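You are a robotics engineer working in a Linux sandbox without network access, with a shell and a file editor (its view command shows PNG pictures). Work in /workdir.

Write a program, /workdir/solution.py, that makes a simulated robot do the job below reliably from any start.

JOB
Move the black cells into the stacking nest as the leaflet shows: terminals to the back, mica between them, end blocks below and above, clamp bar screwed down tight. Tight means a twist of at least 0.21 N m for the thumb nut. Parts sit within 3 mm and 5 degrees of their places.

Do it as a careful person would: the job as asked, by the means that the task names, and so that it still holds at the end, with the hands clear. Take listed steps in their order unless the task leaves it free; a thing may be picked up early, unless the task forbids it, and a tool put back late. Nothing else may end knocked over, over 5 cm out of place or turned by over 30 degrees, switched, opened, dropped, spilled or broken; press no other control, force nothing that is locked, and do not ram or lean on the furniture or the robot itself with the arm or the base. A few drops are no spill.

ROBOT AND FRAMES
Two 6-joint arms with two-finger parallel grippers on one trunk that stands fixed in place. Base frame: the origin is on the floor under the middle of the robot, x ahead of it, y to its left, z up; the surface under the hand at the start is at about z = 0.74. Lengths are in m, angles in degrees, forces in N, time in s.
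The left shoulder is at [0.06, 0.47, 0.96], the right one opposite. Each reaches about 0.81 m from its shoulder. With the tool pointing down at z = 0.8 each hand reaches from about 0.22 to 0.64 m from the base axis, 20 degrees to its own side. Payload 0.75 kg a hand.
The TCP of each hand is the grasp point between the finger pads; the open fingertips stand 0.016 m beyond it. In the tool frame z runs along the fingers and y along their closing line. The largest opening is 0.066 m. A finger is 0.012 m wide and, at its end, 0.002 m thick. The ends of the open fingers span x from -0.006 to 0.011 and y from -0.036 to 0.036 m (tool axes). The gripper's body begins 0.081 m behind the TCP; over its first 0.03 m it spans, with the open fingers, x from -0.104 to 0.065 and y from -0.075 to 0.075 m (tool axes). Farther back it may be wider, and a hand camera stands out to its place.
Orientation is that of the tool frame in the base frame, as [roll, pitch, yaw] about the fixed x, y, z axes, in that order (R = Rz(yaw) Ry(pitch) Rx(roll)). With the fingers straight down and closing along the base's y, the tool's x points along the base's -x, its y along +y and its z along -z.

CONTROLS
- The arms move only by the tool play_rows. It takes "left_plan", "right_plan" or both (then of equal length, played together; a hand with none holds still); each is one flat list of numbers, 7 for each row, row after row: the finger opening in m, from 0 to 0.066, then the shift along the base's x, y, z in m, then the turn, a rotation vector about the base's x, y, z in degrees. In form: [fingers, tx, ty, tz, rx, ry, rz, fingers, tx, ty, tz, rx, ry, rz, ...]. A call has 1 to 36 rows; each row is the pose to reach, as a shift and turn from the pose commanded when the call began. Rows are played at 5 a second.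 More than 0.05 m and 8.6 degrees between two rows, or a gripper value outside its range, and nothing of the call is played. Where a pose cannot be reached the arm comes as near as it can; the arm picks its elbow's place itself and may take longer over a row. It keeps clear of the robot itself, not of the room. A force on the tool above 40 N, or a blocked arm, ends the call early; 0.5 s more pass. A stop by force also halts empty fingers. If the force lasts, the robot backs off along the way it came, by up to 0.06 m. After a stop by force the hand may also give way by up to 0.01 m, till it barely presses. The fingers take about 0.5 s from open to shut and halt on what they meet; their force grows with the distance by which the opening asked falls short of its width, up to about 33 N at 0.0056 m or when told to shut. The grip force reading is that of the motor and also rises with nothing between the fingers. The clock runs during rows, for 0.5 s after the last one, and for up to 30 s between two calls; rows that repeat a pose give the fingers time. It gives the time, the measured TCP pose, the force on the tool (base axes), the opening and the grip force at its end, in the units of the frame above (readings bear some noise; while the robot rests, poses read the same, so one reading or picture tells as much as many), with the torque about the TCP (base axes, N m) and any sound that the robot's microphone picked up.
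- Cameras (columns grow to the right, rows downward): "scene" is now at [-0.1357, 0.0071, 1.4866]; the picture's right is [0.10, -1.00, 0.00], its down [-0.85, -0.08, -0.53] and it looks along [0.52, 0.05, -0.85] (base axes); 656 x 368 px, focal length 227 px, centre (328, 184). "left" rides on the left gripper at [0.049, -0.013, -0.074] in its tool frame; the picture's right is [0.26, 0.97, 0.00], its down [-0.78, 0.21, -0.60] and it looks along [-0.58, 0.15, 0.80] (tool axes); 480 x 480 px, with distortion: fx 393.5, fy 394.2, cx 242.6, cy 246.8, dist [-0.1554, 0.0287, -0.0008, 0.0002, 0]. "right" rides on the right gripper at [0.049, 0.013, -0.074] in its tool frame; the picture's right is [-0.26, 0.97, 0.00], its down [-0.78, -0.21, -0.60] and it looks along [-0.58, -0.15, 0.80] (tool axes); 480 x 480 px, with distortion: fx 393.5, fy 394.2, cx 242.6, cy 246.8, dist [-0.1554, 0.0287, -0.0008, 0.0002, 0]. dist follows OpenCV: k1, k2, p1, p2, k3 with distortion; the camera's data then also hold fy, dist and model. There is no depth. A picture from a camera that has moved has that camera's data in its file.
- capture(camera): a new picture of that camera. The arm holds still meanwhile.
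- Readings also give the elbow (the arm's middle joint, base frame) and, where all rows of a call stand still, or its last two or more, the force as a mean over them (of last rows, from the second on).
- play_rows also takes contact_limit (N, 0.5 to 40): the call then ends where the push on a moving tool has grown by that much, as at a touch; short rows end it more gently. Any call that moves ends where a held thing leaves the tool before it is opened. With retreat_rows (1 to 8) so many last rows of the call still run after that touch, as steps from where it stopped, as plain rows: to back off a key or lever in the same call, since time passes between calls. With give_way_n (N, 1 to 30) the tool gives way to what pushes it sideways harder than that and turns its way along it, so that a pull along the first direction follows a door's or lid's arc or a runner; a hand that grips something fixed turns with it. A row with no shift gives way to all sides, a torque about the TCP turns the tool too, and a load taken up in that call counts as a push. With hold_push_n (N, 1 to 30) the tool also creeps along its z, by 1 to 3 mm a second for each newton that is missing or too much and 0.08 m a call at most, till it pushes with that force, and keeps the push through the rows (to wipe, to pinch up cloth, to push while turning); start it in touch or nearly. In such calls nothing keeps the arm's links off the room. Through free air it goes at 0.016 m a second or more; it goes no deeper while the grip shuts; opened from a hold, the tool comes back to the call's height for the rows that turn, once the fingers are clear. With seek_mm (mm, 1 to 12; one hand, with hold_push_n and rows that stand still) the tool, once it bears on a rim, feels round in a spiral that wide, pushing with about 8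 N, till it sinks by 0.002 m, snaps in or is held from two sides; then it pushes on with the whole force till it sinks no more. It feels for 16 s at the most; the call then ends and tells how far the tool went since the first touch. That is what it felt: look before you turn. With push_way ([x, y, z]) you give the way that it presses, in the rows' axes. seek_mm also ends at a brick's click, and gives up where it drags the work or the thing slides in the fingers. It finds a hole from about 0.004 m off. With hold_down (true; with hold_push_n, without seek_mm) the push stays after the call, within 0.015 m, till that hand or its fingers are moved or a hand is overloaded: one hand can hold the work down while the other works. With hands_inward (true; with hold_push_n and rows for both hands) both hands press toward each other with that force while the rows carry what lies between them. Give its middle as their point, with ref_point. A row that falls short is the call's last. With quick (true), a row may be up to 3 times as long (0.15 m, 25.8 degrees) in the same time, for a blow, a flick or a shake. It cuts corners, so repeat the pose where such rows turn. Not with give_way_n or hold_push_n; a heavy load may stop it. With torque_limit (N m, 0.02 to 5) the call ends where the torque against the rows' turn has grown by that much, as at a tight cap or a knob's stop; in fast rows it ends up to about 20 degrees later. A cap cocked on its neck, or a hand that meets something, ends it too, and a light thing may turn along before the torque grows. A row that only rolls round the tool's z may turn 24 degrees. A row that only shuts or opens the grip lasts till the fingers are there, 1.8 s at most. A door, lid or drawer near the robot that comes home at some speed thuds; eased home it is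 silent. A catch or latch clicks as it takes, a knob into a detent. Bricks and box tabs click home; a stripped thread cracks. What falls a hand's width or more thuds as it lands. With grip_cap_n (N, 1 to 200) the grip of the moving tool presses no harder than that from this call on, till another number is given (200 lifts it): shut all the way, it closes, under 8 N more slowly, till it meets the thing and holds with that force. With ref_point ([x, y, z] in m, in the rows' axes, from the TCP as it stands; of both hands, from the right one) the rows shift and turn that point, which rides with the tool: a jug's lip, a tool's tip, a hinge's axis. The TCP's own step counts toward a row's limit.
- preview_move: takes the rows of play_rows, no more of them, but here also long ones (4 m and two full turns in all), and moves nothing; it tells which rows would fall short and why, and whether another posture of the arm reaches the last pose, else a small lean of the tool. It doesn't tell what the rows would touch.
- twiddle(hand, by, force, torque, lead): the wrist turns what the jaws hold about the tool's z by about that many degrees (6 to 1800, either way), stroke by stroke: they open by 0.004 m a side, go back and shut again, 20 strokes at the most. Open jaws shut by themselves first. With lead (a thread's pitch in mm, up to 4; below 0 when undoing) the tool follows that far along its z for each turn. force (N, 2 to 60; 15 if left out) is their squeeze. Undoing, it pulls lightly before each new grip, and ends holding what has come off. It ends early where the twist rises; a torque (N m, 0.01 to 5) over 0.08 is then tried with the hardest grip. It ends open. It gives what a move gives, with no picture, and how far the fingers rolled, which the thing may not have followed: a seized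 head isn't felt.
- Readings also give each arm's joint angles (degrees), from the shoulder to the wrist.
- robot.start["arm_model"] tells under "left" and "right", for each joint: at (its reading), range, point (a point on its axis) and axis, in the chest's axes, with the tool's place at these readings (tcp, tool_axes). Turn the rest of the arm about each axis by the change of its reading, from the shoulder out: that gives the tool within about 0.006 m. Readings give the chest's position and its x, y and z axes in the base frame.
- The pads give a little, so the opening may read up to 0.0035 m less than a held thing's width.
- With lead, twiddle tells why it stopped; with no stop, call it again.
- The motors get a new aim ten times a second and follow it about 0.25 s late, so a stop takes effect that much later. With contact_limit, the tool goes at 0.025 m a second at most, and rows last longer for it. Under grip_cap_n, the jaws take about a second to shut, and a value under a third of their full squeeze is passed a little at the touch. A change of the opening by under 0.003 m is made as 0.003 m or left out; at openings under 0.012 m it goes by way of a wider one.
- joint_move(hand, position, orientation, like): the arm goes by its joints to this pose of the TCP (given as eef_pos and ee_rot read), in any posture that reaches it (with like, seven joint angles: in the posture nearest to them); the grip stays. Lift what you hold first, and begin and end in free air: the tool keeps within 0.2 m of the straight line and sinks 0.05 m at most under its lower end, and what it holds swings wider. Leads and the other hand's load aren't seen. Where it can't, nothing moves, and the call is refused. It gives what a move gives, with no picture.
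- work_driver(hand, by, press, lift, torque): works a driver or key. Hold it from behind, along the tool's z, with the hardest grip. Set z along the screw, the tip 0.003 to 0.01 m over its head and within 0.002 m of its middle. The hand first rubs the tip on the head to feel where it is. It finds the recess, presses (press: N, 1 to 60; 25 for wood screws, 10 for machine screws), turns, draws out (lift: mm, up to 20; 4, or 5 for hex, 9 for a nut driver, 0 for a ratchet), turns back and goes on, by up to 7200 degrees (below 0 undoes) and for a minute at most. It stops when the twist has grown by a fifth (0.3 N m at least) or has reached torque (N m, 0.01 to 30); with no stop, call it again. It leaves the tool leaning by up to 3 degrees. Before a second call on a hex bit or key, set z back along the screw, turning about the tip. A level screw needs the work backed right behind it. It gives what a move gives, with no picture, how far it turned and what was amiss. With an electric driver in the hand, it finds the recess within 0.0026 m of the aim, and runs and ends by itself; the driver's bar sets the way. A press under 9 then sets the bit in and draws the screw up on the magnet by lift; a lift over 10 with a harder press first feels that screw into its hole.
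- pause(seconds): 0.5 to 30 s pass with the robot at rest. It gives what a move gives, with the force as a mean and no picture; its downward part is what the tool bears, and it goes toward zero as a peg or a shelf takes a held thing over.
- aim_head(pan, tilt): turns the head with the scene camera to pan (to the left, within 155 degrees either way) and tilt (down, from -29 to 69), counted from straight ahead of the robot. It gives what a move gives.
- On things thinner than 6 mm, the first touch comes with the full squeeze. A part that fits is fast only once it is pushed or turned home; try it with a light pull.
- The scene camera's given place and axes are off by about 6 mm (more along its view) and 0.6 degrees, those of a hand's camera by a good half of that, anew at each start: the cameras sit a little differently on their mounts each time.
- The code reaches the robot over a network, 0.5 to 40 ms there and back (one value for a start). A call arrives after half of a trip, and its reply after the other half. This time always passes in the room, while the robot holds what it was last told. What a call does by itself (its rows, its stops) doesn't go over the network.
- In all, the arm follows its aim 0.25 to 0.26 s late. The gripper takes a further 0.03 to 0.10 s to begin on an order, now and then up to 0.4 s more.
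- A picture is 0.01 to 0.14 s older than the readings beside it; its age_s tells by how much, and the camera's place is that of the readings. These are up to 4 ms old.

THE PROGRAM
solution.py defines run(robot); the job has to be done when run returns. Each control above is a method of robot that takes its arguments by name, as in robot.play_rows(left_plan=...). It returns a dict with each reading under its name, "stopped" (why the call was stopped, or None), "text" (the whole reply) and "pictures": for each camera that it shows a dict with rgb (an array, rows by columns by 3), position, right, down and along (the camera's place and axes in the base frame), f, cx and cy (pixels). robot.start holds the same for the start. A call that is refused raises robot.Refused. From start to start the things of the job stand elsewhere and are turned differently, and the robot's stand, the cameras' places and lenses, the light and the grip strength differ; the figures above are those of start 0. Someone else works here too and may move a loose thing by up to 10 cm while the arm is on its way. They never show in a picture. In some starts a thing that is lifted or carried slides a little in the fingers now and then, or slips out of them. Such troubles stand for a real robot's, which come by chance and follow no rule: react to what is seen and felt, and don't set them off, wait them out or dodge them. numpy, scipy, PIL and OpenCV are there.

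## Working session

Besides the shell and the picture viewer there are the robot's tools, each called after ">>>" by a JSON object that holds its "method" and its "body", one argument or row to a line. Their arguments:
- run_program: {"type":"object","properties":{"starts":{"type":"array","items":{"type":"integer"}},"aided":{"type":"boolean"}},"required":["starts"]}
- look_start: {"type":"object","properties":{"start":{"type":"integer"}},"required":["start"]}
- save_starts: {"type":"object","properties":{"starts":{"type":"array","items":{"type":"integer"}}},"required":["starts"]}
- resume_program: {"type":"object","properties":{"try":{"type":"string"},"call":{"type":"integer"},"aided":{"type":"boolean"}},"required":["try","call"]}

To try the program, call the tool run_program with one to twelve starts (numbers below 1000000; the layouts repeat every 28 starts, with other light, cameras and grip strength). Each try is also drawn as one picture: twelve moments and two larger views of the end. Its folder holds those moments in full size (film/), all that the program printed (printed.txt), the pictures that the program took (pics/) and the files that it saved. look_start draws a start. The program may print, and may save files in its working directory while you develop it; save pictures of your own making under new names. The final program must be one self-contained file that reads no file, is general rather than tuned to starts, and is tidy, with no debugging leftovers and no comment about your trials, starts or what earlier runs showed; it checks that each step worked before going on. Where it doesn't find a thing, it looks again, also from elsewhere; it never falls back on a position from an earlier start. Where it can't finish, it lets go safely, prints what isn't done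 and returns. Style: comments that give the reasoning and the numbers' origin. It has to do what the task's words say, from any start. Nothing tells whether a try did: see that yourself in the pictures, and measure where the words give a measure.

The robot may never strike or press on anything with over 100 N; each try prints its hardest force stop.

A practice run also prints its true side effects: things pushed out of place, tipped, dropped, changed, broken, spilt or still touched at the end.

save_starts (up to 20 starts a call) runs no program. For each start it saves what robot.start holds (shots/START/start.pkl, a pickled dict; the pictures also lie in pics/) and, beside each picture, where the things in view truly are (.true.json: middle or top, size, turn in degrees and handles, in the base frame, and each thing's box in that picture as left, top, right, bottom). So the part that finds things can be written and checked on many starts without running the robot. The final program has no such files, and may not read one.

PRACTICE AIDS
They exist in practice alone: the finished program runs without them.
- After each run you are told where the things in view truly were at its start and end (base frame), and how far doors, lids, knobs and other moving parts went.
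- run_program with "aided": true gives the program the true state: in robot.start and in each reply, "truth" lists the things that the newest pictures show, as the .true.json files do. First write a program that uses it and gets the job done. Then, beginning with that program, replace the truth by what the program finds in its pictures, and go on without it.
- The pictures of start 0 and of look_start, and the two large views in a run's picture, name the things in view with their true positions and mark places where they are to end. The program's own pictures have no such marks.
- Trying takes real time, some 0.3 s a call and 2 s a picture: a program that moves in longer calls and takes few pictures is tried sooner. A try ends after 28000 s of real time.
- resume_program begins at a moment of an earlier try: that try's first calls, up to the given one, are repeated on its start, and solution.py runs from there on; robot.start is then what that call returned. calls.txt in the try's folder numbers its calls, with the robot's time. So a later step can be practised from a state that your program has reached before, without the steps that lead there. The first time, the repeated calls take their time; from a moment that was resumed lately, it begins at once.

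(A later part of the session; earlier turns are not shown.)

>>> {"method": "run_program", "body": {
  "starts": [0,3,6,7,10,12,15,17,20,22,26,27],
  "aided": true
}}

```text
start 0: the program ran to its end; ended at 52 s after 18 calls; force stops 0; side effects: none; picture: runs/016_start0/film.png
truly, at the start (base frame, m): end block middle [0.334, -0.156, 0.756], turned -92.0 degrees; black cell middle [0.385, 0.257, 0.763], turned -90.0 degrees; mica strip middle [0.333, -0.331, 0.751], turned -85.0 degrees; black cell middle [0.471, 0.257, 0.763], turned 90.0 degrees; mica strip middle [0.425, -0.16, 0.751], turned -91.0 degrees; black cell middle [0.565, 0.257, 0.763], turned -90.0 degrees; mica strip middle [0.425, -0.335, 0.751], turned -90.0 degrees; black cell middle [0.385, 0.43, 0.763], turned -90.0 degrees; mica strip middle [0.5, -0.162, 0.751], turned -91.0 degrees; black cell middle [0.475, 0.43, 0.763], turned -90.0 degrees; mica strip middle [0.509, -0.343, 0.751], turned -88.0 degrees; black cell middle [0.561, 0.43, 0.763], turned 90.0 degrees; end block middle [0.604, -0.168, 0.756], turned -92.0 degrees; clamp bar middle [0.373, 0.05, 0.746], turned -90.0 degrees; thumb nut middle [0.305, 0.25, 0.749], turned -75.0 degrees; thumb nut middle [0.318, 0.052, 0.749], turned -41.0 degrees
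truly, at the end (base frame, m): end block middle [0.334, -0.156, 0.756], turned -92.0 degrees; black cell middle [0.385, 0.257, 0.763], turned -90.0 degrees; mica strip middle [0.333, -0.331, 0.751], turned -85.0 degrees; black cell middle [0.471, 0.257, 0.763], turned 90.0 degrees; mica strip middle [0.425, -0.16, 0.751], turned -91.0 degrees; black cell middle [0.565, 0.257, 0.763], turned -90.0 degrees; mica strip middle [0.425, -0.335, 0.751], turned -90.0 degrees; black cell middle [0.385, 0.43, 0.763], turned -90.0 degrees; mica strip middle [0.5, -0.162, 0.751], turned -91.0 degrees; black cell middle [0.475, 0.43, 0.763], turned -90.0 degrees; mica strip middle [0.509, -0.343, 0.751], turned -88.0 degrees; black cell middle [0.561, 0.43, 0.763], turned 90.0 degrees; end block middle [0.604, -0.168, 0.756], turned -92.0 degrees; clamp bar middle [0.373, 0.05, 0.746], turned -90.0 degrees; thumb nut middle [0.305, 0.25, 0.749], turned -75.0 degrees; thumb nut middle [0.318, 0.052, 0.749], turned -41.0 degrees
  look0 c6 scene fix 0/0 d=[-0.5 -1.1 -0.1  0.1 -0.  -0. ]
  look1 c8 right fix 447/548 d=[ 3.2 -2.2 -0.6 -2.7  0.6  6.4]
  look2 c11 left fix 329/380 d=[-2.6  4.2  0.6  1.7  0.7  0.3]
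  look3 c13 left fix 284/288 d=[0.9 0.3 0.5 0.3 0.  0.1]
  look4 c15 left fix 111/149 d=[-1.3  2.1 -0.7 -0.1 -0.1 -0.1]
  look5 c17 left fix 165/199 d=[ 0.4  0.7 -0.3  0.2 -0.1 -0. ]
CHECKPOINT 0 call 17 t=48.2,31.9 cpu=18
bench [-1.3  1.9  0.   0.   0.   0.6] shoulders [array([-2.3, -5.4,  0.6]), array([3.9, 5.4, 1.4])]
  OFF mica [-154.2, -379.1, 11.7, -0.2, 0.2, 4.9] [-7.2  1.9  0.2] 0 0
  OFF nut [-15.0, 317.7, 25.1, 0.0, -0.0, 0.0] [160.  117.7  16.1] 0 0
  OFF cell [-13.8, 378.7, 32.9, -7.1, 2.3, -5.1] [-6.8 -1.3  9.9] -5 7
Not done: the nuts aren't both tight. A cell isn't in place. A mica isn't in place. A block isn't in place. A bar isn't in place. A nut isn't in place.

start 3: the program ran to its end; ended at 41 s after 12 calls; force stops 0; side effects: none; picture: runs/016_start3/film.png
truly, at the start (base frame, m): end block middle [0.318, -0.156, 0.756], turned -89.0 degrees; black cell middle [0.385, 0.257, 0.763], turned -90.0 degrees; mica strip middle [0.322, -0.334, 0.751], turned -99.0 degrees; black cell middle [0.471, 0.257, 0.763], turned 90.0 degrees; mica strip middle [0.416, -0.162, 0.751], turned -95.0 degrees; black cell middle [0.565, 0.257, 0.763], turned -90.0 degrees; mica strip middle [0.415, -0.334, 0.751], turned -93.0 degrees; black cell middle [0.385, 0.43, 0.763], turned -90.0 degrees; mica strip middle [0.549, -0.163, 0.751], turned -88.0 degrees; black cell middle [0.475, 0.43, 0.763], turned -90.0 degrees; mica strip middle [0.512, -0.339, 0.751], turned -92.0 degrees; black cell middle [0.561, 0.43, 0.763], turned 90.0 degrees; end block middle [0.67, -0.147, 0.746], turned -89.0 degrees; clamp bar middle [0.373, 0.05, 0.746], turned -90.0 degrees; thumb nut middle [0.581, 0.103, 0.749], turned -37.0 degrees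; thumb nut middle [0.296, 0.029, 0.749], turned -49.0 degrees
truly, at the end (base frame, m): end block middle [0.318, -0.156, 0.756], turned -89.0 degrees; black cell middle [0.385, 0.257, 0.763], turned -90.0 degrees; mica strip middle [0.322, -0.334, 0.751], turned -99.0 degrees; black cell middle [0.471, 0.257, 0.763], turned 90.0 degrees; mica strip middle [0.416, -0.162, 0.751], turned -95.0 degrees; black cell middle [0.565, 0.257, 0.763], turned -90.0 degrees; mica strip middle [0.415, -0.334, 0.751], turned -93.0 degrees; black cell middle [0.385, 0.43, 0.763], turned -90.0 degrees; mica strip middle [0.549, -0.163, 0.751], turned -88.0 degrees; black cell middle [0.475, 0.43, 0.763], turned -90.0 degrees; mica strip middle [0.512, -0.339, 0.751], turned -92.0 degrees; black cell middle [0.561, 0.43, 0.763], turned 90.0 degrees; end block middle [0.67, -0.147, 0.746], turned -89.0 degrees; clamp bar middle [0.373, 0.05, 0.746], turned -90.0 degrees; thumb nut middle [0.581, 0.103, 0.749], turned -37.0 degrees; thumb nut middle [0.296, 0.029, 0.749], turned -49.0 degrees
  look0 c6 scene fix 0/0 d=[-0.9  1.3 -0.2 -0.1 -0.1  0. ]
  look1 c8 right fix 415/494 d=[10.7  5.1 -0.9 -2.2 -0.6  2. ]
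  look2 c11 left fix 296/345 d=[ 7.6  5.9  1.4 -2.4  2.3 -0.5]
CHECKPOINT 0 call 11 t=36.8,33.4 cpu=14
bench [8.7 6.5 0.  0.  0.  0.1] shoulders [array([11.8,  9.4,  1.2]), array([ 7.9, 10.3,  1.4])]
  OFF cell [74.1, 378.6, 23.4, -0.2, -0.2, 179.9] [-8.9 -1.4  0.4] 0 0
  OFF mica [-162.5, -384.1, 11.6, 0.1, -0.4, 171.0] [-4.5 -0.1  0.1] 0 0
  OFF block [-163.4, -206.3, 14.4, 0.3, -17.1, 0.6] [-1.4 -0.3 -1.6] 0 17
  OFF nut [-189.5, -21.1, 9.1, 0.0, 0.0, 0.0] [-5.5 -0.1  0.1] 0 0
Not done: the nuts aren't both tight. A cell isn't in place. A mica isn't in place. A block isn't in place. A bar isn't in place. A nut isn't in place.

start 6: the program ran to its end; ended at 40 s after 12 calls; force stops 0; side effects: none; picture: runs/016_start6/film.png
truly, at the start (base frame, m): end block middle [0.329, -0.114, 0.756], turned -85.0 degrees; black cell middle [0.385, 0.307, 0.763], turned -90.0 degrees; mica strip middle [0.324, -0.315, 0.75], turned -90.0 degrees; black cell middle [0.471, 0.307, 0.763], turned 90.0 degrees; mica strip middle [0.413, -0.112, 0.751], turned -89.0 degrees; black cell middle [0.565, 0.307, 0.763], turned -90.0 degrees; mica strip middle [0.412, -0.286, 0.751], turned -88.0 degrees; black cell middle [0.382, 0.479, 0.763], turned -88.0 degrees; mica strip middle [0.51, -0.11, 0.751], turned -90.0 degrees; black cell middle [0.475, 0.48, 0.763], turned -90.0 degrees; mica strip middle [0.521, -0.282, 0.751], turned -95.0 degrees; black cell middle [0.561, 0.48, 0.763], turned 90.0 degrees; end block middle [0.595, -0.11, 0.756], turned -90.0 degrees; clamp bar middle [0.373, 0.1, 0.746], turned -90.0 degrees; thumb nut middle [0.32, 0.17, 0.749], turned 164.0 degrees
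truly, at the end (base frame, m): end block middle [0.329, -0.114, 0.756], turned -85.0 degrees; black cell middle [0.385, 0.307, 0.763], turned -90.0 degrees; mica strip middle [0.324, -0.315, 0.75], turned -90.0 degrees; black cell middle [0.471, 0.307, 0.763], turned 90.0 degrees; mica strip middle [0.413, -0.112, 0.751], turned -89.0 degrees; black cell middle [0.565, 0.307, 0.763], turned -90.0 degrees; mica strip middle [0.412, -0.286, 0.751], turned -88.0 degrees; black cell middle [0.382, 0.479, 0.763], turned -88.0 degrees; mica strip middle [0.51, -0.11, 0.751], turned -90.0 degrees; black cell middle [0.475, 0.48, 0.763], turned -90.0 degrees; mica strip middle [0.521, -0.282, 0.751], turned -95.0 degrees; black cell middle [0.561, 0.48, 0.763], turned 90.0 degrees; end block middle [0.595, -0.11, 0.756], turned -90.0 degrees; clamp bar middle [0.373, 0.1, 0.746], turned -90.0 degrees; thumb nut middle [0.32, 0.17, 0.749], turned 164.0 degrees; blue cell middle [0.395, -0.61, 0.797], turned 90.0 degrees
  look0 c6 scene fix 0/0 d=[ 2.5 -1.1 -3.7  0.   0.   0. ]
  look1 c8 right fix 456/581 d=[10.2  1.7  0.4  4.8  1.5 -0.2]
  look2 c11 left fix 210/311 d=[16.2  1.   7.5  3.8  0.1  0.5]
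CHECKPOINT 0 call 11 t=36.5,33.4 cpu=14
bench [15.9 -1.9  0.   0.   0.  -0.2] shoulders [array([14.7, -9.8,  4.2]), array([10.2, -9.5, -1.3])]
  OFF mica [-162.7, -414.1, 9.6, -6.1, 0.3, 0.1] [-6.7  0.9 -0.9] 0 0
  OFF block [-151.6, -214.6, 15.7, -1.3, -16.4, 4.7] [-0.6 -0.6 -0.3] 0 16
  OFF nut [-166.5, 70.6, 9.2, -0.0, 0.0, -0.0] [-6.5  0.6  0.2] 0 0
  OFF nut [41.9, 416.0, 39.5, 0.0, -0.0, 0.0] [201.9 346.   30.5] 0 0
Not done: the nuts aren't both tight. A cell isn't in place. A mica isn't in place. A block isn't in place. A bar isn't in place. A nut isn't in place.

start 7: the program ran to its end; ended at 39 s after 12 calls; force stops 0; side effects: none; picture: runs/016_start7/film.png
truly, at the start (base frame, m): end block middle [0.292, -0.117, 0.756], turned -92.0 degrees; black cell middle [0.335, 0.307, 0.763], turned -90.0 degrees; mica strip middle [0.276, -0.286, 0.751], turned -99.0 degrees; black cell middle [0.421, 0.307, 0.763], turned 90.0 degrees; mica strip middle [0.382, -0.108, 0.751], turned -85.0 degrees; black cell middle [0.513, 0.308, 0.763], turned -89.0 degrees; mica strip middle [0.373, -0.289, 0.751], turned -95.0 degrees; black cell middle [0.335, 0.48, 0.763], turned -90.0 degrees; mica strip middle [0.483, -0.108, 0.751], turned -88.0 degrees; black cell middle [0.425, 0.48, 0.763], turned -90.0 degrees; mica strip middle [0.47, -0.278, 0.751], turned -86.0 degrees; black cell middle [0.511, 0.48, 0.763], turned 90.0 degrees; end block middle [0.58, -0.082, 0.755], turned -89.0 degrees; clamp bar middle [0.323, 0.1, 0.746], turned -90.0 degrees; thumb nut middle [0.274, 0.119, 0.749], turned 105.0 degrees; thumb nut middle [0.275, 0.015, 0.749], turned -96.0 degrees
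truly, at the end (base frame, m): end block middle [0.292, -0.117, 0.756], turned -92.0 degrees; black cell middle [0.335, 0.307, 0.763], turned -90.0 degrees; mica strip middle [0.276, -0.286, 0.751], turned -99.0 degrees; black cell middle [0.421, 0.307, 0.763], turned 90.0 degrees; mica strip middle [0.382, -0.108, 0.751], turned -85.0 degrees; black cell middle [0.513, 0.308, 0.763], turned -89.0 degrees; mica strip middle [0.373, -0.289, 0.751], turned -95.0 degrees; black cell middle [0.335, 0.48, 0.763], turned -90.0 degrees; mica strip middle [0.483, -0.108, 0.751], turned -88.0 degrees; black cell middle [0.425, 0.48, 0.763], turned -90.0 degrees; mica strip middle [0.47, -0.278, 0.751], turned -86.0 degrees; black cell middle [0.511, 0.48, 0.763], turned 90.0 degrees; end block middle [0.58, -0.082, 0.755], turned -89.0 degrees; clamp bar middle [0.323, 0.1, 0.746], turned -90.0 degrees; thumb nut middle [0.274, 0.119, 0.749], turned 105.0 degrees; thumb nut middle [0.275, 0.015, 0.749], turned -96.0 degrees
  look0 c6 scene fix 0/0 d=[ 2.5  0.3 -3.9 -0.1  0.   0. ]
  look1 c8 right fix 514/613 d=[ 5.2  8.5  2.1  1.9  2.  -0.1]
  look2 c11 left fix 289/311 d=[10.7 10.5 -0.7  2.3 -2.1 -2.6]
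CHECKPOINT 0 call 11 t=35.6,32.9 cpu=13
bench [ 8.1  8.9  0.   0.   0.  -0.1] shoulders [array([ 2.1,  2. , -0.9]), array([9.4, 3.4, 1.3])]
  OFF mica [-159.5, -387.7, 11.6, 0.1, -0.3, 171.0] [-5.5 -1.7  0.1] 0 0
  OFF block [140.1, -181.2, 14.1, 6.2, -0.1, 1.9] [-9.9  0.8 -0.9] 1 -13
  OFF nut [-162.0, 20.1, 9.1, -0.0, 0.0, -0.0] [-6.   1.1  0.1] 0 0
Not done: the nuts aren't both tight. A cell isn't in place. A mica isn't in place. A block isn't in place. A bar isn't in place. A nut isn't in place.

start 10: the program ran to its end; ended at 36 s after 12 calls; force stops 0; side effects: none; picture: runs/016_start10/film.png
truly, at the start (base frame, m): end block middle [0.352, -0.354, 0.756], turned -89.0 degrees; black cell middle [0.385, 0.057, 0.763], turned -90.0 degrees; mica strip middle [0.346, -0.534, 0.751], turned -82.0 degrees; black cell middle [0.471, 0.057, 0.763], turned 90.0 degrees; mica strip middle [0.429, -0.355, 0.751], turned -87.0 degrees; black cell middle [0.565, 0.057, 0.763], turned -90.0 degrees; mica strip middle [0.431, -0.529, 0.751], turned -90.0 degrees; black cell middle [0.385, 0.23, 0.763], turned -90.0 degrees; mica strip middle [0.51, -0.36, 0.751], turned -90.0 degrees; black cell middle [0.475, 0.23, 0.763], turned -90.0 degrees; mica strip middle [0.51, -0.535, 0.751], turned -89.0 degrees; black cell middle [0.561, 0.23, 0.763], turned 90.0 degrees; end block middle [0.609, -0.358, 0.756], turned -93.0 degrees; clamp bar middle [0.359, -0.152, 0.746], turned -96.0 degrees; thumb nut middle [0.306, -0.004, 0.749], turned 154.0 degrees; thumb nut middle [0.608, -0.23, 0.749], turned 2.0 degrees
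truly, at the end (base frame, m): end block middle [0.352, -0.354, 0.756], turned -89.0 degrees; black cell middle [0.385, 0.057, 0.763], turned -90.0 degrees; mica strip middle [0.346, -0.534, 0.751], turned -82.0 degrees; black cell middle [0.471, 0.057, 0.763], turned 90.0 degrees; mica strip middle [0.429, -0.355, 0.751], turned -87.0 degrees; black cell middle [0.565, 0.057, 0.763], turned -90.0 degrees; mica strip middle [0.431, -0.529, 0.751], turned -90.0 degrees; black cell middle [0.385, 0.23, 0.763], turned -90.0 degrees; mica strip middle [0.51, -0.36, 0.751], turned -90.0 degrees; black cell middle [0.475, 0.23, 0.763], turned -90.0 degrees; mica strip middle [0.51, -0.535, 0.751], turned -89.0 degrees; black cell middle [0.561, 0.23, 0.763], turned 90.0 degrees; end block middle [0.609, -0.358, 0.756], turned -93.0 degrees; clamp bar middle [0.359, -0.152, 0.746], turned -96.0 degrees; thumb nut middle [0.306, -0.004, 0.749], turned 154.0 degrees; thumb nut middle [0.608, -0.23, 0.749], turned 2.0 degrees
  look0 c6 scene fix 0/0 d=[-0.5  0.1 -0.6  0.  -0.  -0. ]
  look1 c8 right fix 218/287 d=[10.  -3.4  0.2 -1.7 -1.   3.8]
  look2 c11 left fix 398/487 d=[ 6.3 -7.2  4.9 -0.2 -2.   0.4]
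CHECKPOINT 0 call 11 t=30.2,25.2 cpu=13
bench [ 9.4 -3.1  0.   0.   0.  -0.1] shoulders [array([ 0.7, -5.6,  0.6]), array([4.8, 2.4, 0. ])]
  OFF cell [-101.4, 381.7, 23.1, 0.1, 0.2, -0.2] [-4.4  1.7  0.1] 0 0
Not done: the nuts aren't both tight. A cell isn't in place. A mica isn't in place. A block isn't in place. A bar isn't in place. A nut isn't in place.

start 12: the program ran to its end; ended at 40 s after 12 calls; force stops 0; side effects: none; picture: runs/016_start12/film.png
truly, at the start (base frame, m): end block middle [0.34, -0.06, 0.756], turned -90.0 degrees; black cell middle [0.385, 0.357, 0.763], turned -90.0 degrees; mica strip middle [0.334, -0.235, 0.751], turned -89.0 degrees; black cell middle [0.471, 0.357, 0.763], turned 90.0 degrees; mica strip middle [0.425, -0.06, 0.751], turned -91.0 degrees; black cell middle [0.565, 0.357, 0.763], turned -90.0 degrees; mica strip middle [0.418, -0.243, 0.751], turned -90.0 degrees; black cell middle [0.385, 0.53, 0.763], turned -90.0 degrees; mica strip middle [0.549, -0.06, 0.751], turned -95.0 degrees; black cell middle [0.475, 0.53, 0.763], turned -90.0 degrees; mica strip middle [0.502, -0.228, 0.751], turned -91.0 degrees; black cell middle [0.561, 0.53, 0.763], turned 90.0 degrees; end block middle [0.632, -0.091, 0.754], turned -90.0 degrees; clamp bar middle [0.335, 0.142, 0.746], turned -91.0 degrees; thumb nut middle [0.599, 0.113, 0.749], turned 3.0 degrees; thumb nut middle [0.589, 0.171, 0.749], turned 5.0 degrees
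truly, at the end (base frame, m): end block middle [0.34, -0.06, 0.756], turned -90.0 degrees; black cell middle [0.385, 0.357, 0.763], turned -90.0 degrees; mica strip middle [0.334, -0.235, 0.751], turned -89.0 degrees; black cell middle [0.471, 0.357, 0.763], turned 90.0 degrees; mica strip middle [0.425, -0.06, 0.751], turned -91.0 degrees; black cell middle [0.565, 0.357, 0.763], turned -90.0 degrees; mica strip middle [0.418, -0.243, 0.751], turned -90.0 degrees; black cell middle [0.385, 0.53, 0.763], turned -90.0 degrees; mica strip middle [0.549, -0.06, 0.751], turned -95.0 degrees; black cell middle [0.475, 0.53, 0.763], turned -90.0 degrees; mica strip middle [0.502, -0.228, 0.751], turned -91.0 degrees; black cell middle [0.561, 0.53, 0.763], turned 90.0 degrees; end block middle [0.632, -0.091, 0.754], turned -90.0 degrees; clamp bar middle [0.335, 0.142, 0.746], turned -91.0 degrees; thumb nut middle [0.599, 0.113, 0.749], turned 3.0 degrees; thumb nut middle [0.589, 0.171, 0.749], turned 5.0 degrees
  look0 c6 scene fix 0/0 d=[ 3.1  0.4 -4.  -0.   0.1 -0. ]
  look1 c8 right fix 512/637 d=[21.2  8.9 -1.7 -4.6  0.5  3.5]
  look2 c11 left fix 191/234 d=[ 8.5 19.6  0.   2.4 -0.7  4.7]
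CHECKPOINT 0 call 11 t=36.8,34.2 cpu=14
bench [12.4 18.7  0.   0.   0.   1.1] shoulders [array([5.3, 9. , 0.1]), array([20.9, 21.4,  4.6])]
  OFF mica [-152.5, -384.3, 11.6, 0.3, 0.3, 1.5] [-6.5  0.7  0.1] 0 0
  OFF nut [104.3, 21.1, 9.3, -0.0, 0.0, -0.0] [-4.7  0.1  0.3] 0 0
  OFF nut [114.6, -39.0, 9.2, 0.0, -0.0, -0.0] [-4.4 -2.   0.2] 0 0
Not done: the nuts aren't both tight. A cell isn't in place. A mica isn't in place. A block isn't in place. A bar isn't in place. A nut isn't in place.

start 15: the program ran to its end; ended at 44 s after 14 calls; force stops 0; side effects: none; picture: runs/016_start15/film.png
truly, at the start (base frame, m): end block middle [0.323, -0.166, 0.756], turned -92.0 degrees; black cell middle [0.385, 0.257, 0.763], turned -90.0 degrees; mica strip middle [0.328, -0.339, 0.751], turned -90.0 degrees; black cell middle [0.471, 0.257, 0.763], turned 90.0 degrees; mica strip middle [0.426, -0.163, 0.751], turned -86.0 degrees; black cell middle [0.565, 0.257, 0.763], turned -90.0 degrees; mica strip middle [0.425, -0.335, 0.751], turned -90.0 degrees; black cell middle [0.385, 0.43, 0.763], turned -90.0 degrees; mica strip middle [0.51, -0.16, 0.751], turned -90.0 degrees; black cell middle [0.475, 0.43, 0.763], turned -90.0 degrees; mica strip middle [0.532, -0.366, 0.75], turned -90.0 degrees; black cell middle [0.561, 0.43, 0.763], turned 90.0 degrees; end block middle [0.666, -0.151, 0.746], turned -79.0 degrees; clamp bar middle [0.372, 0.042, 0.746], turned -84.0 degrees; thumb nut middle [0.59, 0.022, 0.749], turned -107.0 degrees; thumb nut middle [0.302, -0.009, 0.749], turned 176.0 degrees
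truly, at the end (base frame, m): end block middle [0.323, -0.166, 0.756], turned -92.0 degrees; black cell middle [0.385, 0.257, 0.763], turned -90.0 degrees; mica strip middle [0.328, -0.339, 0.751], turned -90.0 degrees; black cell middle [0.471, 0.257, 0.763], turned 90.0 degrees; mica strip middle [0.426, -0.163, 0.751], turned -86.0 degrees; black cell middle [0.565, 0.257, 0.763], turned -90.0 degrees; mica strip middle [0.425, -0.335, 0.751], turned -90.0 degrees; black cell middle [0.385, 0.43, 0.763], turned -90.0 degrees; mica strip middle [0.51, -0.16, 0.751], turned -90.0 degrees; black cell middle [0.475, 0.43, 0.763], turned -90.0 degrees; mica strip middle [0.532, -0.366, 0.75], turned -90.0 degrees; black cell middle [0.561, 0.43, 0.763], turned 90.0 degrees; end block middle [0.666, -0.151, 0.746], turned -79.0 degrees; clamp bar middle [0.372, 0.042, 0.746], turned -84.0 degrees; thumb nut middle [0.59, 0.022, 0.749], turned -107.0 degrees; thumb nut middle [0.302, -0.009, 0.749], turned 176.0 degrees
  look0 c6 scene fix 0/0 d=[-5.6  0.1  5.9  0.1 -0.1 -0. ]
  look1 c8 right fix 397/485 d=[18.4 -1.1 -0.7 -1.6 -0.5  6.2]
  look2 c11 left fix 262/360 d=[ 9.   1.1 10.5 -0.7 -1.6  3.1]
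  look3 c13 left fix 290/313 d=[-1.5  0.9 -2.   0.4  0.1  0.1]
CHECKPOINT 0 call 13 t=38.4,31.9 cpu=14
bench [14.4 -0.2  0.   0.   0.   0.4] shoulders [array([2.4, 3.4, 2.8]), array([13. ,  5. ,  1.2])]
  OFF block [183.8, -202.9, 12.5, 0.9, 13.7, 12.3] [-2.2 -1.9  6.5] 1 14
  OFF nut [74.2, 148.6, 25.1, 0.0, -0.0, 0.0] [-35.8 176.6  16.1] 0 0
  OFF nut [-182.9, -59.1, 9.1, -0.0, 0.0, -0.0] [-4.9 -0.1  0.1] 0 0
  OFF cell [78.5, 204.0, 33.3, -7.5, 1.5, -5.3] [-4.5 -3.  10.3] -5 8
Not done: the nuts aren't both tight. A cell isn't in place. A mica isn't in place. A block isn't in place. A bar isn't in place. A nut isn't in place.

start 17: the program ran to its end; ended at 49 s after 16 calls; force stops 0; side effects: none; picture: runs/016_start17/film.png
truly, at the start (base frame, m): end block middle [0.376, -0.217, 0.756], turned -80.0 degrees; black cell middle [0.435, 0.207, 0.763], turned -90.0 degrees; mica strip middle [0.39, -0.385, 0.751], turned -89.0 degrees; black cell middle [0.521, 0.207, 0.763], turned 90.0 degrees; mica strip middle [0.478, -0.211, 0.751], turned -85.0 degrees; black cell middle [0.615, 0.207, 0.763], turned -90.0 degrees; mica strip middle [0.476, -0.389, 0.751], turned -90.0 degrees; black cell middle [0.435, 0.38, 0.763], turned -90.0 degrees; mica strip middle [0.56, -0.21, 0.751], turned -90.0 degrees; black cell middle [0.525, 0.38, 0.763], turned -90.0 degrees; mica strip middle [0.567, -0.379, 0.751], turned -88.0 degrees; black cell middle [0.611, 0.38, 0.763], turned 90.0 degrees; end block middle [0.637, -0.208, 0.756], turned -93.0 degrees; clamp bar middle [0.4, -0.006, 0.746], turned -86.0 degrees; thumb nut middle [0.64, -0.076, 0.749], turned 153.0 degrees; thumb nut middle [0.355, 0.178, 0.749], turned 72.0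 degrees
truly, at the end (base frame, m): end block middle [0.376, -0.217, 0.756], turned -80.0 degrees; black cell middle [0.435, 0.207, 0.763], turned -90.0 degrees; mica strip middle [0.39, -0.385, 0.751], turned -89.0 degrees; black cell middle [0.521, 0.207, 0.763], turned 90.0 degrees; mica strip middle [0.478, -0.211, 0.751], turned -85.0 degrees; black cell middle [0.615, 0.207, 0.763], turned -90.0 degrees; mica strip middle [0.476, -0.389, 0.751], turned -90.0 degrees; black cell middle [0.435, 0.38, 0.763], turned -90.0 degrees; mica strip middle [0.56, -0.21, 0.751], turned -90.0 degrees; black cell middle [0.525, 0.38, 0.763], turned -90.0 degrees; mica strip middle [0.567, -0.379, 0.751], turned -88.0 degrees; black cell middle [0.611, 0.38, 0.763], turned 90.0 degrees; end block middle [0.637, -0.208, 0.756], turned -93.0 degrees; clamp bar middle [0.4, -0.006, 0.746], turned -86.0 degrees; thumb nut middle [0.355, 0.178, 0.749], turned 72.0 degrees; blue cell middle [0.445, -0.71, 0.797], turned 90.0 degrees
  look0 c6 scene fix 0/0 d=[ 0.9 -0.5 -1.4 -0.   0.   0. ]
  look1 c8 right fix 290/339 d=[18.3  3.3  0.1 -0.5  1.3 -2.3]
  look2 c11 left fix 260/325 d=[19.1 15.9  2.6  0.4  3.4  1.7]
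  look3 c13 left fix 367/397 d=[-1.3 -2.8  1.2  0.2  0.5  0.1]
  look4 c15 left fix 131/186 d=[ 1.3 -0.1 -1.6 -0.1 -0.2 -0. ]
CHECKPOINT 0 call 15 t=44.0,32.2 cpu=16
bench [18.4  6.1  0.   0.   0.  -0.1] shoulders [array([24.6,  5.4,  5.7]), array([19.4,  6.3,  2.6])]
  OFF mica [-145.5, -382.9, 11.5, -0.0, 0.1, 0.6] [-5.5  2.1  0. ] 0 0
  OFF nut [84.9, 434.8, 25.1, -0.0, 0.0, -0.0] [259.9 256.8  16.1] 0 0
  OFF nut [-179.8, 176.2, 9.1, -0.0, 0.0, -0.0] [-4.8 -1.8  0.1] 0 0
  OFF cell [87.4, 380.6, 33.8, -8.8, -4.9, -176.4] [ 4.4  0.6 10.8] 4 10
Not done: the nuts aren't both tight. A cell isn't in place. A mica isn't in place. A block isn't in place. A bar isn't in place. A nut isn't in place.

start 20: the program ran to its end; ended at 38 s after 12 calls; force stops 0; side effects: none; picture: runs/016_start20/film.png
truly, at the start (base frame, m): end block middle [0.284, -0.11, 0.756], turned -97.0 degrees; black cell middle [0.335, 0.307, 0.763], turned -90.0 degrees; mica strip middle [0.278, -0.279, 0.751], turned -89.0 degrees; black cell middle [0.421, 0.307, 0.763], turned 90.0 degrees; mica strip middle [0.37, -0.11, 0.751], turned -88.0 degrees; black cell middle [0.515, 0.307, 0.763], turned -90.0 degrees; mica strip middle [0.367, -0.283, 0.751], turned -83.0 degrees; black cell middle [0.335, 0.48, 0.763], turned -90.0 degrees; mica strip middle [0.475, -0.11, 0.751], turned -92.0 degrees; black cell middle [0.425, 0.48, 0.763], turned -90.0 degrees; mica strip middle [0.488, -0.283, 0.751], turned -82.0 degrees; black cell middle [0.511, 0.48, 0.763], turned 90.0 degrees; end block middle [0.576, -0.099, 0.756], turned -67.0 degrees; clamp bar middle [0.316, 0.103, 0.746], turned -95.0 degrees; thumb nut middle [0.261, 0.098, 0.749], turned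 -8.0 degrees; thumb nut middle [0.572, 0.134, 0.749], turned 39.0 degrees
truly, at the end (base frame, m): end block middle [0.284, -0.11, 0.756], turned -97.0 degrees; black cell middle [0.335, 0.307, 0.763], turned -90.0 degrees; mica strip middle [0.278, -0.279, 0.751], turned -89.0 degrees; black cell middle [0.421, 0.307, 0.763], turned 90.0 degrees; mica strip middle [0.37, -0.11, 0.751], turned -88.0 degrees; black cell middle [0.515, 0.307, 0.763], turned -90.0 degrees; mica strip middle [0.367, -0.283, 0.751], turned -83.0 degrees; black cell middle [0.335, 0.48, 0.763], turned -90.0 degrees; mica strip middle [0.475, -0.11, 0.751], turned -92.0 degrees; black cell middle [0.425, 0.48, 0.763], turned -90.0 degrees; mica strip middle [0.488, -0.283, 0.751], turned -82.0 degrees; black cell middle [0.511, 0.48, 0.763], turned 90.0 degrees; end block middle [0.576, -0.099, 0.756], turned -67.0 degrees; clamp bar middle [0.316, 0.103, 0.746], turned -95.0 degrees; thumb nut middle [0.261, 0.098, 0.749], turned -8.0 degrees; thumb nut middle [0.572, 0.134, 0.749], turned 39.0 degrees
  look0 c6 scene fix 0/0 d=[-0.3  0.7 -1.3 -0.  -0.  -0. ]
  look1 c8 right fix 380/471 d=[ 6.6  0.9 -0.3 -4.5 -5.  -0.8]
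  look2 c11 left fix 248/290 d=[ 3.3 -5.4 -2.4 -1.8 -2.1  2. ]
CHECKPOINT 0 call 11 t=34.9,32.2 cpu=14
bench [ 3.9 -1.   0.   0.   0.  -0.3] shoulders [array([-3.1,  0.9, -2.5]), array([-5.8, 11.1,  0. ])]
  OFF mica [-156.2, -378.7, 11.6, 0.2, 0.4, 2.1] [-4.2  0.3  0.1] 1 0
  OFF nut [137.5, 34.1, 9.3, -0.0, 0.0, -0.0] [-4.5  0.1  0.3] 0 0
  OFF nut [-173.2, -2.7, 9.0, 0.0, -0.0, 0.0] [-4.2 -0.7  0. ] 0 0
Not done: the nuts aren't both tight. A cell isn't in place. A mica isn't in place. A block isn't in place. A bar isn't in place. A nut isn't in place.

start 22: the program ran to its end; ended at 52 s after 18 calls; force stops 0; side effects: none; picture: runs/016_start22/film.png
truly, at the start (base frame, m): end block middle [0.336, -0.153, 0.756], turned -97.0 degrees; black cell middle [0.385, 0.257, 0.763], turned -90.0 degrees; mica strip middle [0.334, -0.365, 0.75], turned -92.0 degrees; black cell middle [0.471, 0.257, 0.763], turned 90.0 degrees; mica strip middle [0.416, -0.158, 0.751], turned -89.0 degrees; black cell middle [0.565, 0.257, 0.763], turned -90.0 degrees; mica strip middle [0.416, -0.332, 0.751], turned -87.0 degrees; black cell middle [0.385, 0.43, 0.763], turned -90.0 degrees; mica strip middle [0.509, -0.161, 0.751], turned -94.0 degrees; black cell middle [0.475, 0.43, 0.763], turned -90.0 degrees; mica strip middle [0.505, -0.335, 0.751], turned -95.0 degrees; black cell middle [0.561, 0.43, 0.763], turned 90.0 degrees; end block middle [0.636, -0.17, 0.753], turned -118.0 degrees; clamp bar middle [0.373, 0.05, 0.746], turned -90.0 degrees; thumb nut middle [0.575, -0.048, 0.749], turned 131.0 degrees; thumb nut middle [0.302, 0.128, 0.749], turned -64.0 degrees
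truly, at the end (base frame, m): end block middle [0.336, -0.153, 0.756], turned -97.0 degrees; black cell middle [0.385, 0.257, 0.763], turned -90.0 degrees; mica strip middle [0.334, -0.365, 0.75], turned -92.0 degrees; black cell middle [0.471, 0.257, 0.763], turned 90.0 degrees; mica strip middle [0.416, -0.158, 0.751], turned -89.0 degrees; black cell middle [0.565, 0.257, 0.763], turned -90.0 degrees; mica strip middle [0.416, -0.332, 0.751], turned -87.0 degrees; black cell middle [0.385, 0.43, 0.763], turned -90.0 degrees; mica strip middle [0.509, -0.161, 0.751], turned -94.0 degrees; black cell middle [0.475, 0.43, 0.763], turned -90.0 degrees; mica strip middle [0.505, -0.335, 0.751], turned -95.0 degrees; black cell middle [0.561, 0.43, 0.763], turned 90.0 degrees; end block middle [0.636, -0.17, 0.753], turned -118.0 degrees; clamp bar middle [0.373, 0.05, 0.746], turned -90.0 degrees; thumb nut middle [0.302, 0.128, 0.749], turned -64.0 degrees; blue cell middle [0.395, -0.66, 0.797], turned 90.0 degrees
  look0 c6 scene fix 0/0 d=[ 2.6 -1.1 -4.9  0.1  0.  -0.1]
  look1 c8 right fix 296/349 d=[11.4 -5.3  0.6 -3.7 -1.1 -2.2]
  look2 c11 left fix 281/318 d=[5.4 2.6 0.2 3.  0.  1.1]
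  look3 c13 left fix 268/274 d=[ 1.4 -0.4  1.1  0.4  0.1  0.1]
  look4 c15 left fix 118/186 d=[ 0.   1.4 -1.1 -0.1 -0.2 -0.1]
  look5 c17 left fix 177/210 d=[ 0.1  1.2 -1.3  0.   0.   0.1]
CHECKPOINT 0 call 17 t=48.8,32.1 cpu=18
bench [ 6.2 -1.1  0.   0.   0.   0.8] shoulders [array([ 6.7, -9.4,  0.9]), array([7.1, 6.2, 1.7])]
  OFF mica [-154.1, -418.0, 9.6, -6.0, 0.0, -1.3] [-8.1 -3.  -0.9] 1 0
  OFF block [157.0, -221.3, 15.8, 5.3, -13.1, 150.7] [ 1.  -1.3  2.8] -1 9
  OFF nut [-185.3, 80.6, 9.0, -0.0, 0.0, -0.0] [-7.3  2.6  0. ] 0 0
  OFF nut [81.6, 433.1, 25.0, -0.0, 0.0, -0.0] [259.6 355.1  16. ] 0 0
  OFF cell [71.0, 378.7, 34.5, -7.4, -2.1, -173.2] [-12.   -1.3  11.5] 7 8
Not done: the nuts aren't both tight. A cell isn't in place. A mica isn't in place. A block isn't in place. A bar isn't in place. A nut isn't in place.

start 26: the program ran to its end; ended at 52 s after 18 calls; force stops 0; side effects: none; picture: runs/016_start26/film.png
truly, at the start (base frame, m): end block middle [0.4, -0.118, 0.756], turned -76.0 degrees; black cell middle [0.435, 0.307, 0.763], turned -90.0 degrees; mica strip middle [0.362, -0.289, 0.751], turned -87.0 degrees; black cell middle [0.521, 0.307, 0.763], turned 90.0 degrees; mica strip middle [0.475, -0.11, 0.751], turned -91.0 degrees; black cell middle [0.615, 0.307, 0.763], turned -90.0 degrees; mica strip middle [0.475, -0.285, 0.751], turned -90.0 degrees; black cell middle [0.435, 0.48, 0.763], turned -90.0 degrees; mica strip middle [0.561, -0.105, 0.751], turned -94.0 degrees; black cell middle [0.525, 0.48, 0.763], turned -90.0 degrees; mica strip middle [0.568, -0.283, 0.751], turned -80.0 degrees; black cell middle [0.611, 0.48, 0.763], turned 90.0 degrees; end block middle [0.643, -0.105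, 0.756], turned -94.0 degrees; clamp bar middle [0.416, 0.09, 0.746], turned -87.0 degrees; thumb nut middle [0.355, 0.176, 0.749], turned -144.0 degrees; thumb nut middle [0.649, 0.123, 0.749], turned -93.0 degrees
truly, at the end (base frame, m): end block middle [0.4, -0.118, 0.756], turned -76.0 degrees; black cell middle [0.435, 0.307, 0.763], turned -90.0 degrees; mica strip middle [0.362, -0.289, 0.751], turned -87.0 degrees; black cell middle [0.521, 0.307, 0.763], turned 90.0 degrees; mica strip middle [0.475, -0.11, 0.751], turned -91.0 degrees; black cell middle [0.615, 0.307, 0.763], turned -90.0 degrees; mica strip middle [0.475, -0.285, 0.751], turned -90.0 degrees; black cell middle [0.435, 0.48, 0.763], turned -90.0 degrees; mica strip middle [0.561, -0.105, 0.751], turned -94.0 degrees; black cell middle [0.525, 0.48, 0.763], turned -90.0 degrees; mica strip middle [0.568, -0.283, 0.751], turned -80.0 degrees; black cell middle [0.611, 0.48, 0.763], turned 90.0 degrees; end block middle [0.643, -0.105, 0.756], turned -94.0 degrees; clamp bar middle [0.416, 0.09, 0.746], turned -87.0 degrees; thumb nut middle [0.355, 0.176, 0.749], turned -144.0 degrees; thumb nut middle [0.649, 0.123, 0.749], turned -93.0 degrees
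  look0 c6 scene fix 0/0 d=[ 1.6 -0.3 -2.6  0.   0.  -0. ]
  look1 c8 right fix 222/308 d=[ 7.4 -3.  -1.1 -1.3 -0.1 -2. ]
  look2 c11 left fix 252/303 d=[ 6.5 -2.5 -1.  -2.4 -1.4  0.5]
  look3 c13 left fix 291/310 d=[ 1.  -2.   0.6  0.1  0.1  0.1]
  look4 c15 left fix 118/221 d=[-1.4  1.5 -0.5 -0.1  0.   0.1]
  look5 c17 left fix 153/205 d=[ 0.4  1.2 -1.7  0.2 -0.2 -0.2]
CHECKPOINT 0 call 17 t=49.2,32.5 cpu=18
bench [ 7.8 -2.2  0.   0.   0.  -0.2] shoulders [array([ 2.1,  0.9, -0.9]), array([5.6, 2.2, 0.8])]
  OFF cell [-112.1, 376.4, 24.6, 0.8, -11.3, -4.6] [-15.1  -3.6   1.6] -5 11
  OFF mica [-174.0, -387.1, 10.1, -1.1, -15.0, 3.1] [-6.   1.9 -1.4] 0 15
  OFF nut [-15.8, 317.1, 25.1, 0.0, -0.0, 0.0] [159.2 241.1  16.1] 0 0
  OFF nut [78.0, 316.5, 25.0, 0.0, -0.0, -0.0] [-41.  293.5  16. ] 0 0
  OFF cell [74.0, 376.2, 31.7, 5.2, -2.8, 174.6] [-9.  -3.8  8.7] -5 6
  OFF cell [-14.1, 378.3, 32.7, -7.7, 2.9, -5.6] [-7.1 -1.7  9.7] -6 8
Not done: the nuts aren't both tight. A cell isn't in place. A mica isn't in place. A block isn't in place. A bar isn't in place. A nut isn't in place.

start 27: the program ran to its end; ended at 76 s after 25 calls; force stops 0; side effects: none; picture: runs/016_start27/film.png
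truly, at the start (base frame, m): end block middle [0.329, -0.036, 0.756], turned -79.0 degrees; black cell middle [0.385, 0.357, 0.763], turned -90.0 degrees; mica strip middle [0.348, -0.229, 0.751], turned -93.0 degrees; black cell middle [0.471, 0.357, 0.763], turned 90.0 degrees; mica strip middle [0.417, -0.052, 0.751], turned -91.0 degrees; black cell middle [0.565, 0.357, 0.763], turned -90.0 degrees; mica strip middle [0.425, -0.235, 0.751], turned -89.0 degrees; black cell middle [0.385, 0.53, 0.763], turned -90.0 degrees; mica strip middle [0.523, -0.059, 0.751], turned -88.0 degrees; black cell middle [0.475, 0.53, 0.763], turned -90.0 degrees; mica strip middle [0.627, -0.231, 0.751], turned -91.0 degrees; black cell middle [0.561, 0.53, 0.763], turned 90.0 degrees; end block middle [0.61, -0.059, 0.756], turned -101.0 degrees; clamp bar middle [0.37, 0.149, 0.746], turned -85.0 degrees; thumb nut middle [0.311, 0.115, 0.749], turned 57.0 degrees; thumb nut middle [0.296, 0.359, 0.749], turned 1.0 degrees
truly, at the end (base frame, m): end block middle [0.329, -0.036, 0.756], turned -79.0 degrees; black cell middle [0.385, 0.357, 0.763], turned -90.0 degrees; mica strip middle [0.348, -0.229, 0.751], turned -93.0 degrees; black cell middle [0.471, 0.357, 0.763], turned 90.0 degrees; mica strip middle [0.417, -0.052, 0.751], turned -91.0 degrees; black cell middle [0.565, 0.357, 0.763], turned -90.0 degrees; mica strip middle [0.425, -0.235, 0.751], turned -89.0 degrees; black cell middle [0.385, 0.53, 0.763], turned -90.0 degrees; mica strip middle [0.523, -0.059, 0.751], turned -88.0 degrees; black cell middle [0.475, 0.53, 0.763], turned -90.0 degrees; mica strip middle [0.627, -0.231, 0.751], turned -91.0 degrees; black cell middle [0.561, 0.53, 0.763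], turned 90.0 degrees; end block middle [0.61, -0.059, 0.756], turned -101.0 degrees; clamp bar middle [0.37, 0.149, 0.746], turned -85.0 degrees; thumb nut middle [0.311, 0.115, 0.749], turned 57.0 degrees; thumb nut middle [0.296, 0.359, 0.749], turned 1.0 degrees
  look0 c6 scene fix 0/0 d=[ 2.6 -1.1 -4.8  0.  -0.   0. ]
  look1 c8 right fix 438/555 d=[13.8 -7.3 -0.1 -0.8  0.8 -0.1]
  look2 c11 left fix 246/305 d=[12.  -7.3 -0.2 -4.4 -1.3  0.6]
  look3 c13 left fix 286/295 d=[ 1.6 -1.5  0.4  0.3  0.1  0.3]
  look4 c15 left fix 79/93 d=[-1.5  0.7 -0.2  0.   0.1  0.1]
  look5 c17 left fix 139/157 d=[-0.1  0.  -0.5  0.  -0.2 -0.2]
  look6 c19 left fix 541/647 d=[ 0.6 -2.1  0.8  0.1  0.   0.1]
  look7 c22 right fix 231/264 d=[-0.2  0.2  0.5  0.   0.2  0.1]
  look8 c24 right fix 120/187 d=[ 0.9 -0.1 -0.9  0.  -0.1 -0.1]
CHECKPOINT 0 call 24 t=60.2,71.0 cpu=24
bench [13.5 -5.2  0.   0.   0.  -0.3] shoulders [array([ 6. ,  0.1, -1.7]), array([13.7, -2.5,  0.8])]
  OFF mica [-138.2, -378.3, 11.6, 0.2, -0.3, 176.2] [-6.2  0.7  0.1] -1 0
  OFF nut [-175.3, -36.0, 9.0, 0.0, 0.0, 0.0] [-6.3 -1.   0. ] 0 0
  OFF nut [-190.2, 207.5, 9.2, -0.0, 0.0, -0.0] [-6.2 -1.5  0.2] 0 0
Not done: the nuts aren't both tight. A cell isn't in place. A mica isn't in place. A block isn't in place. A bar isn't in place. A nut isn't in place.
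```

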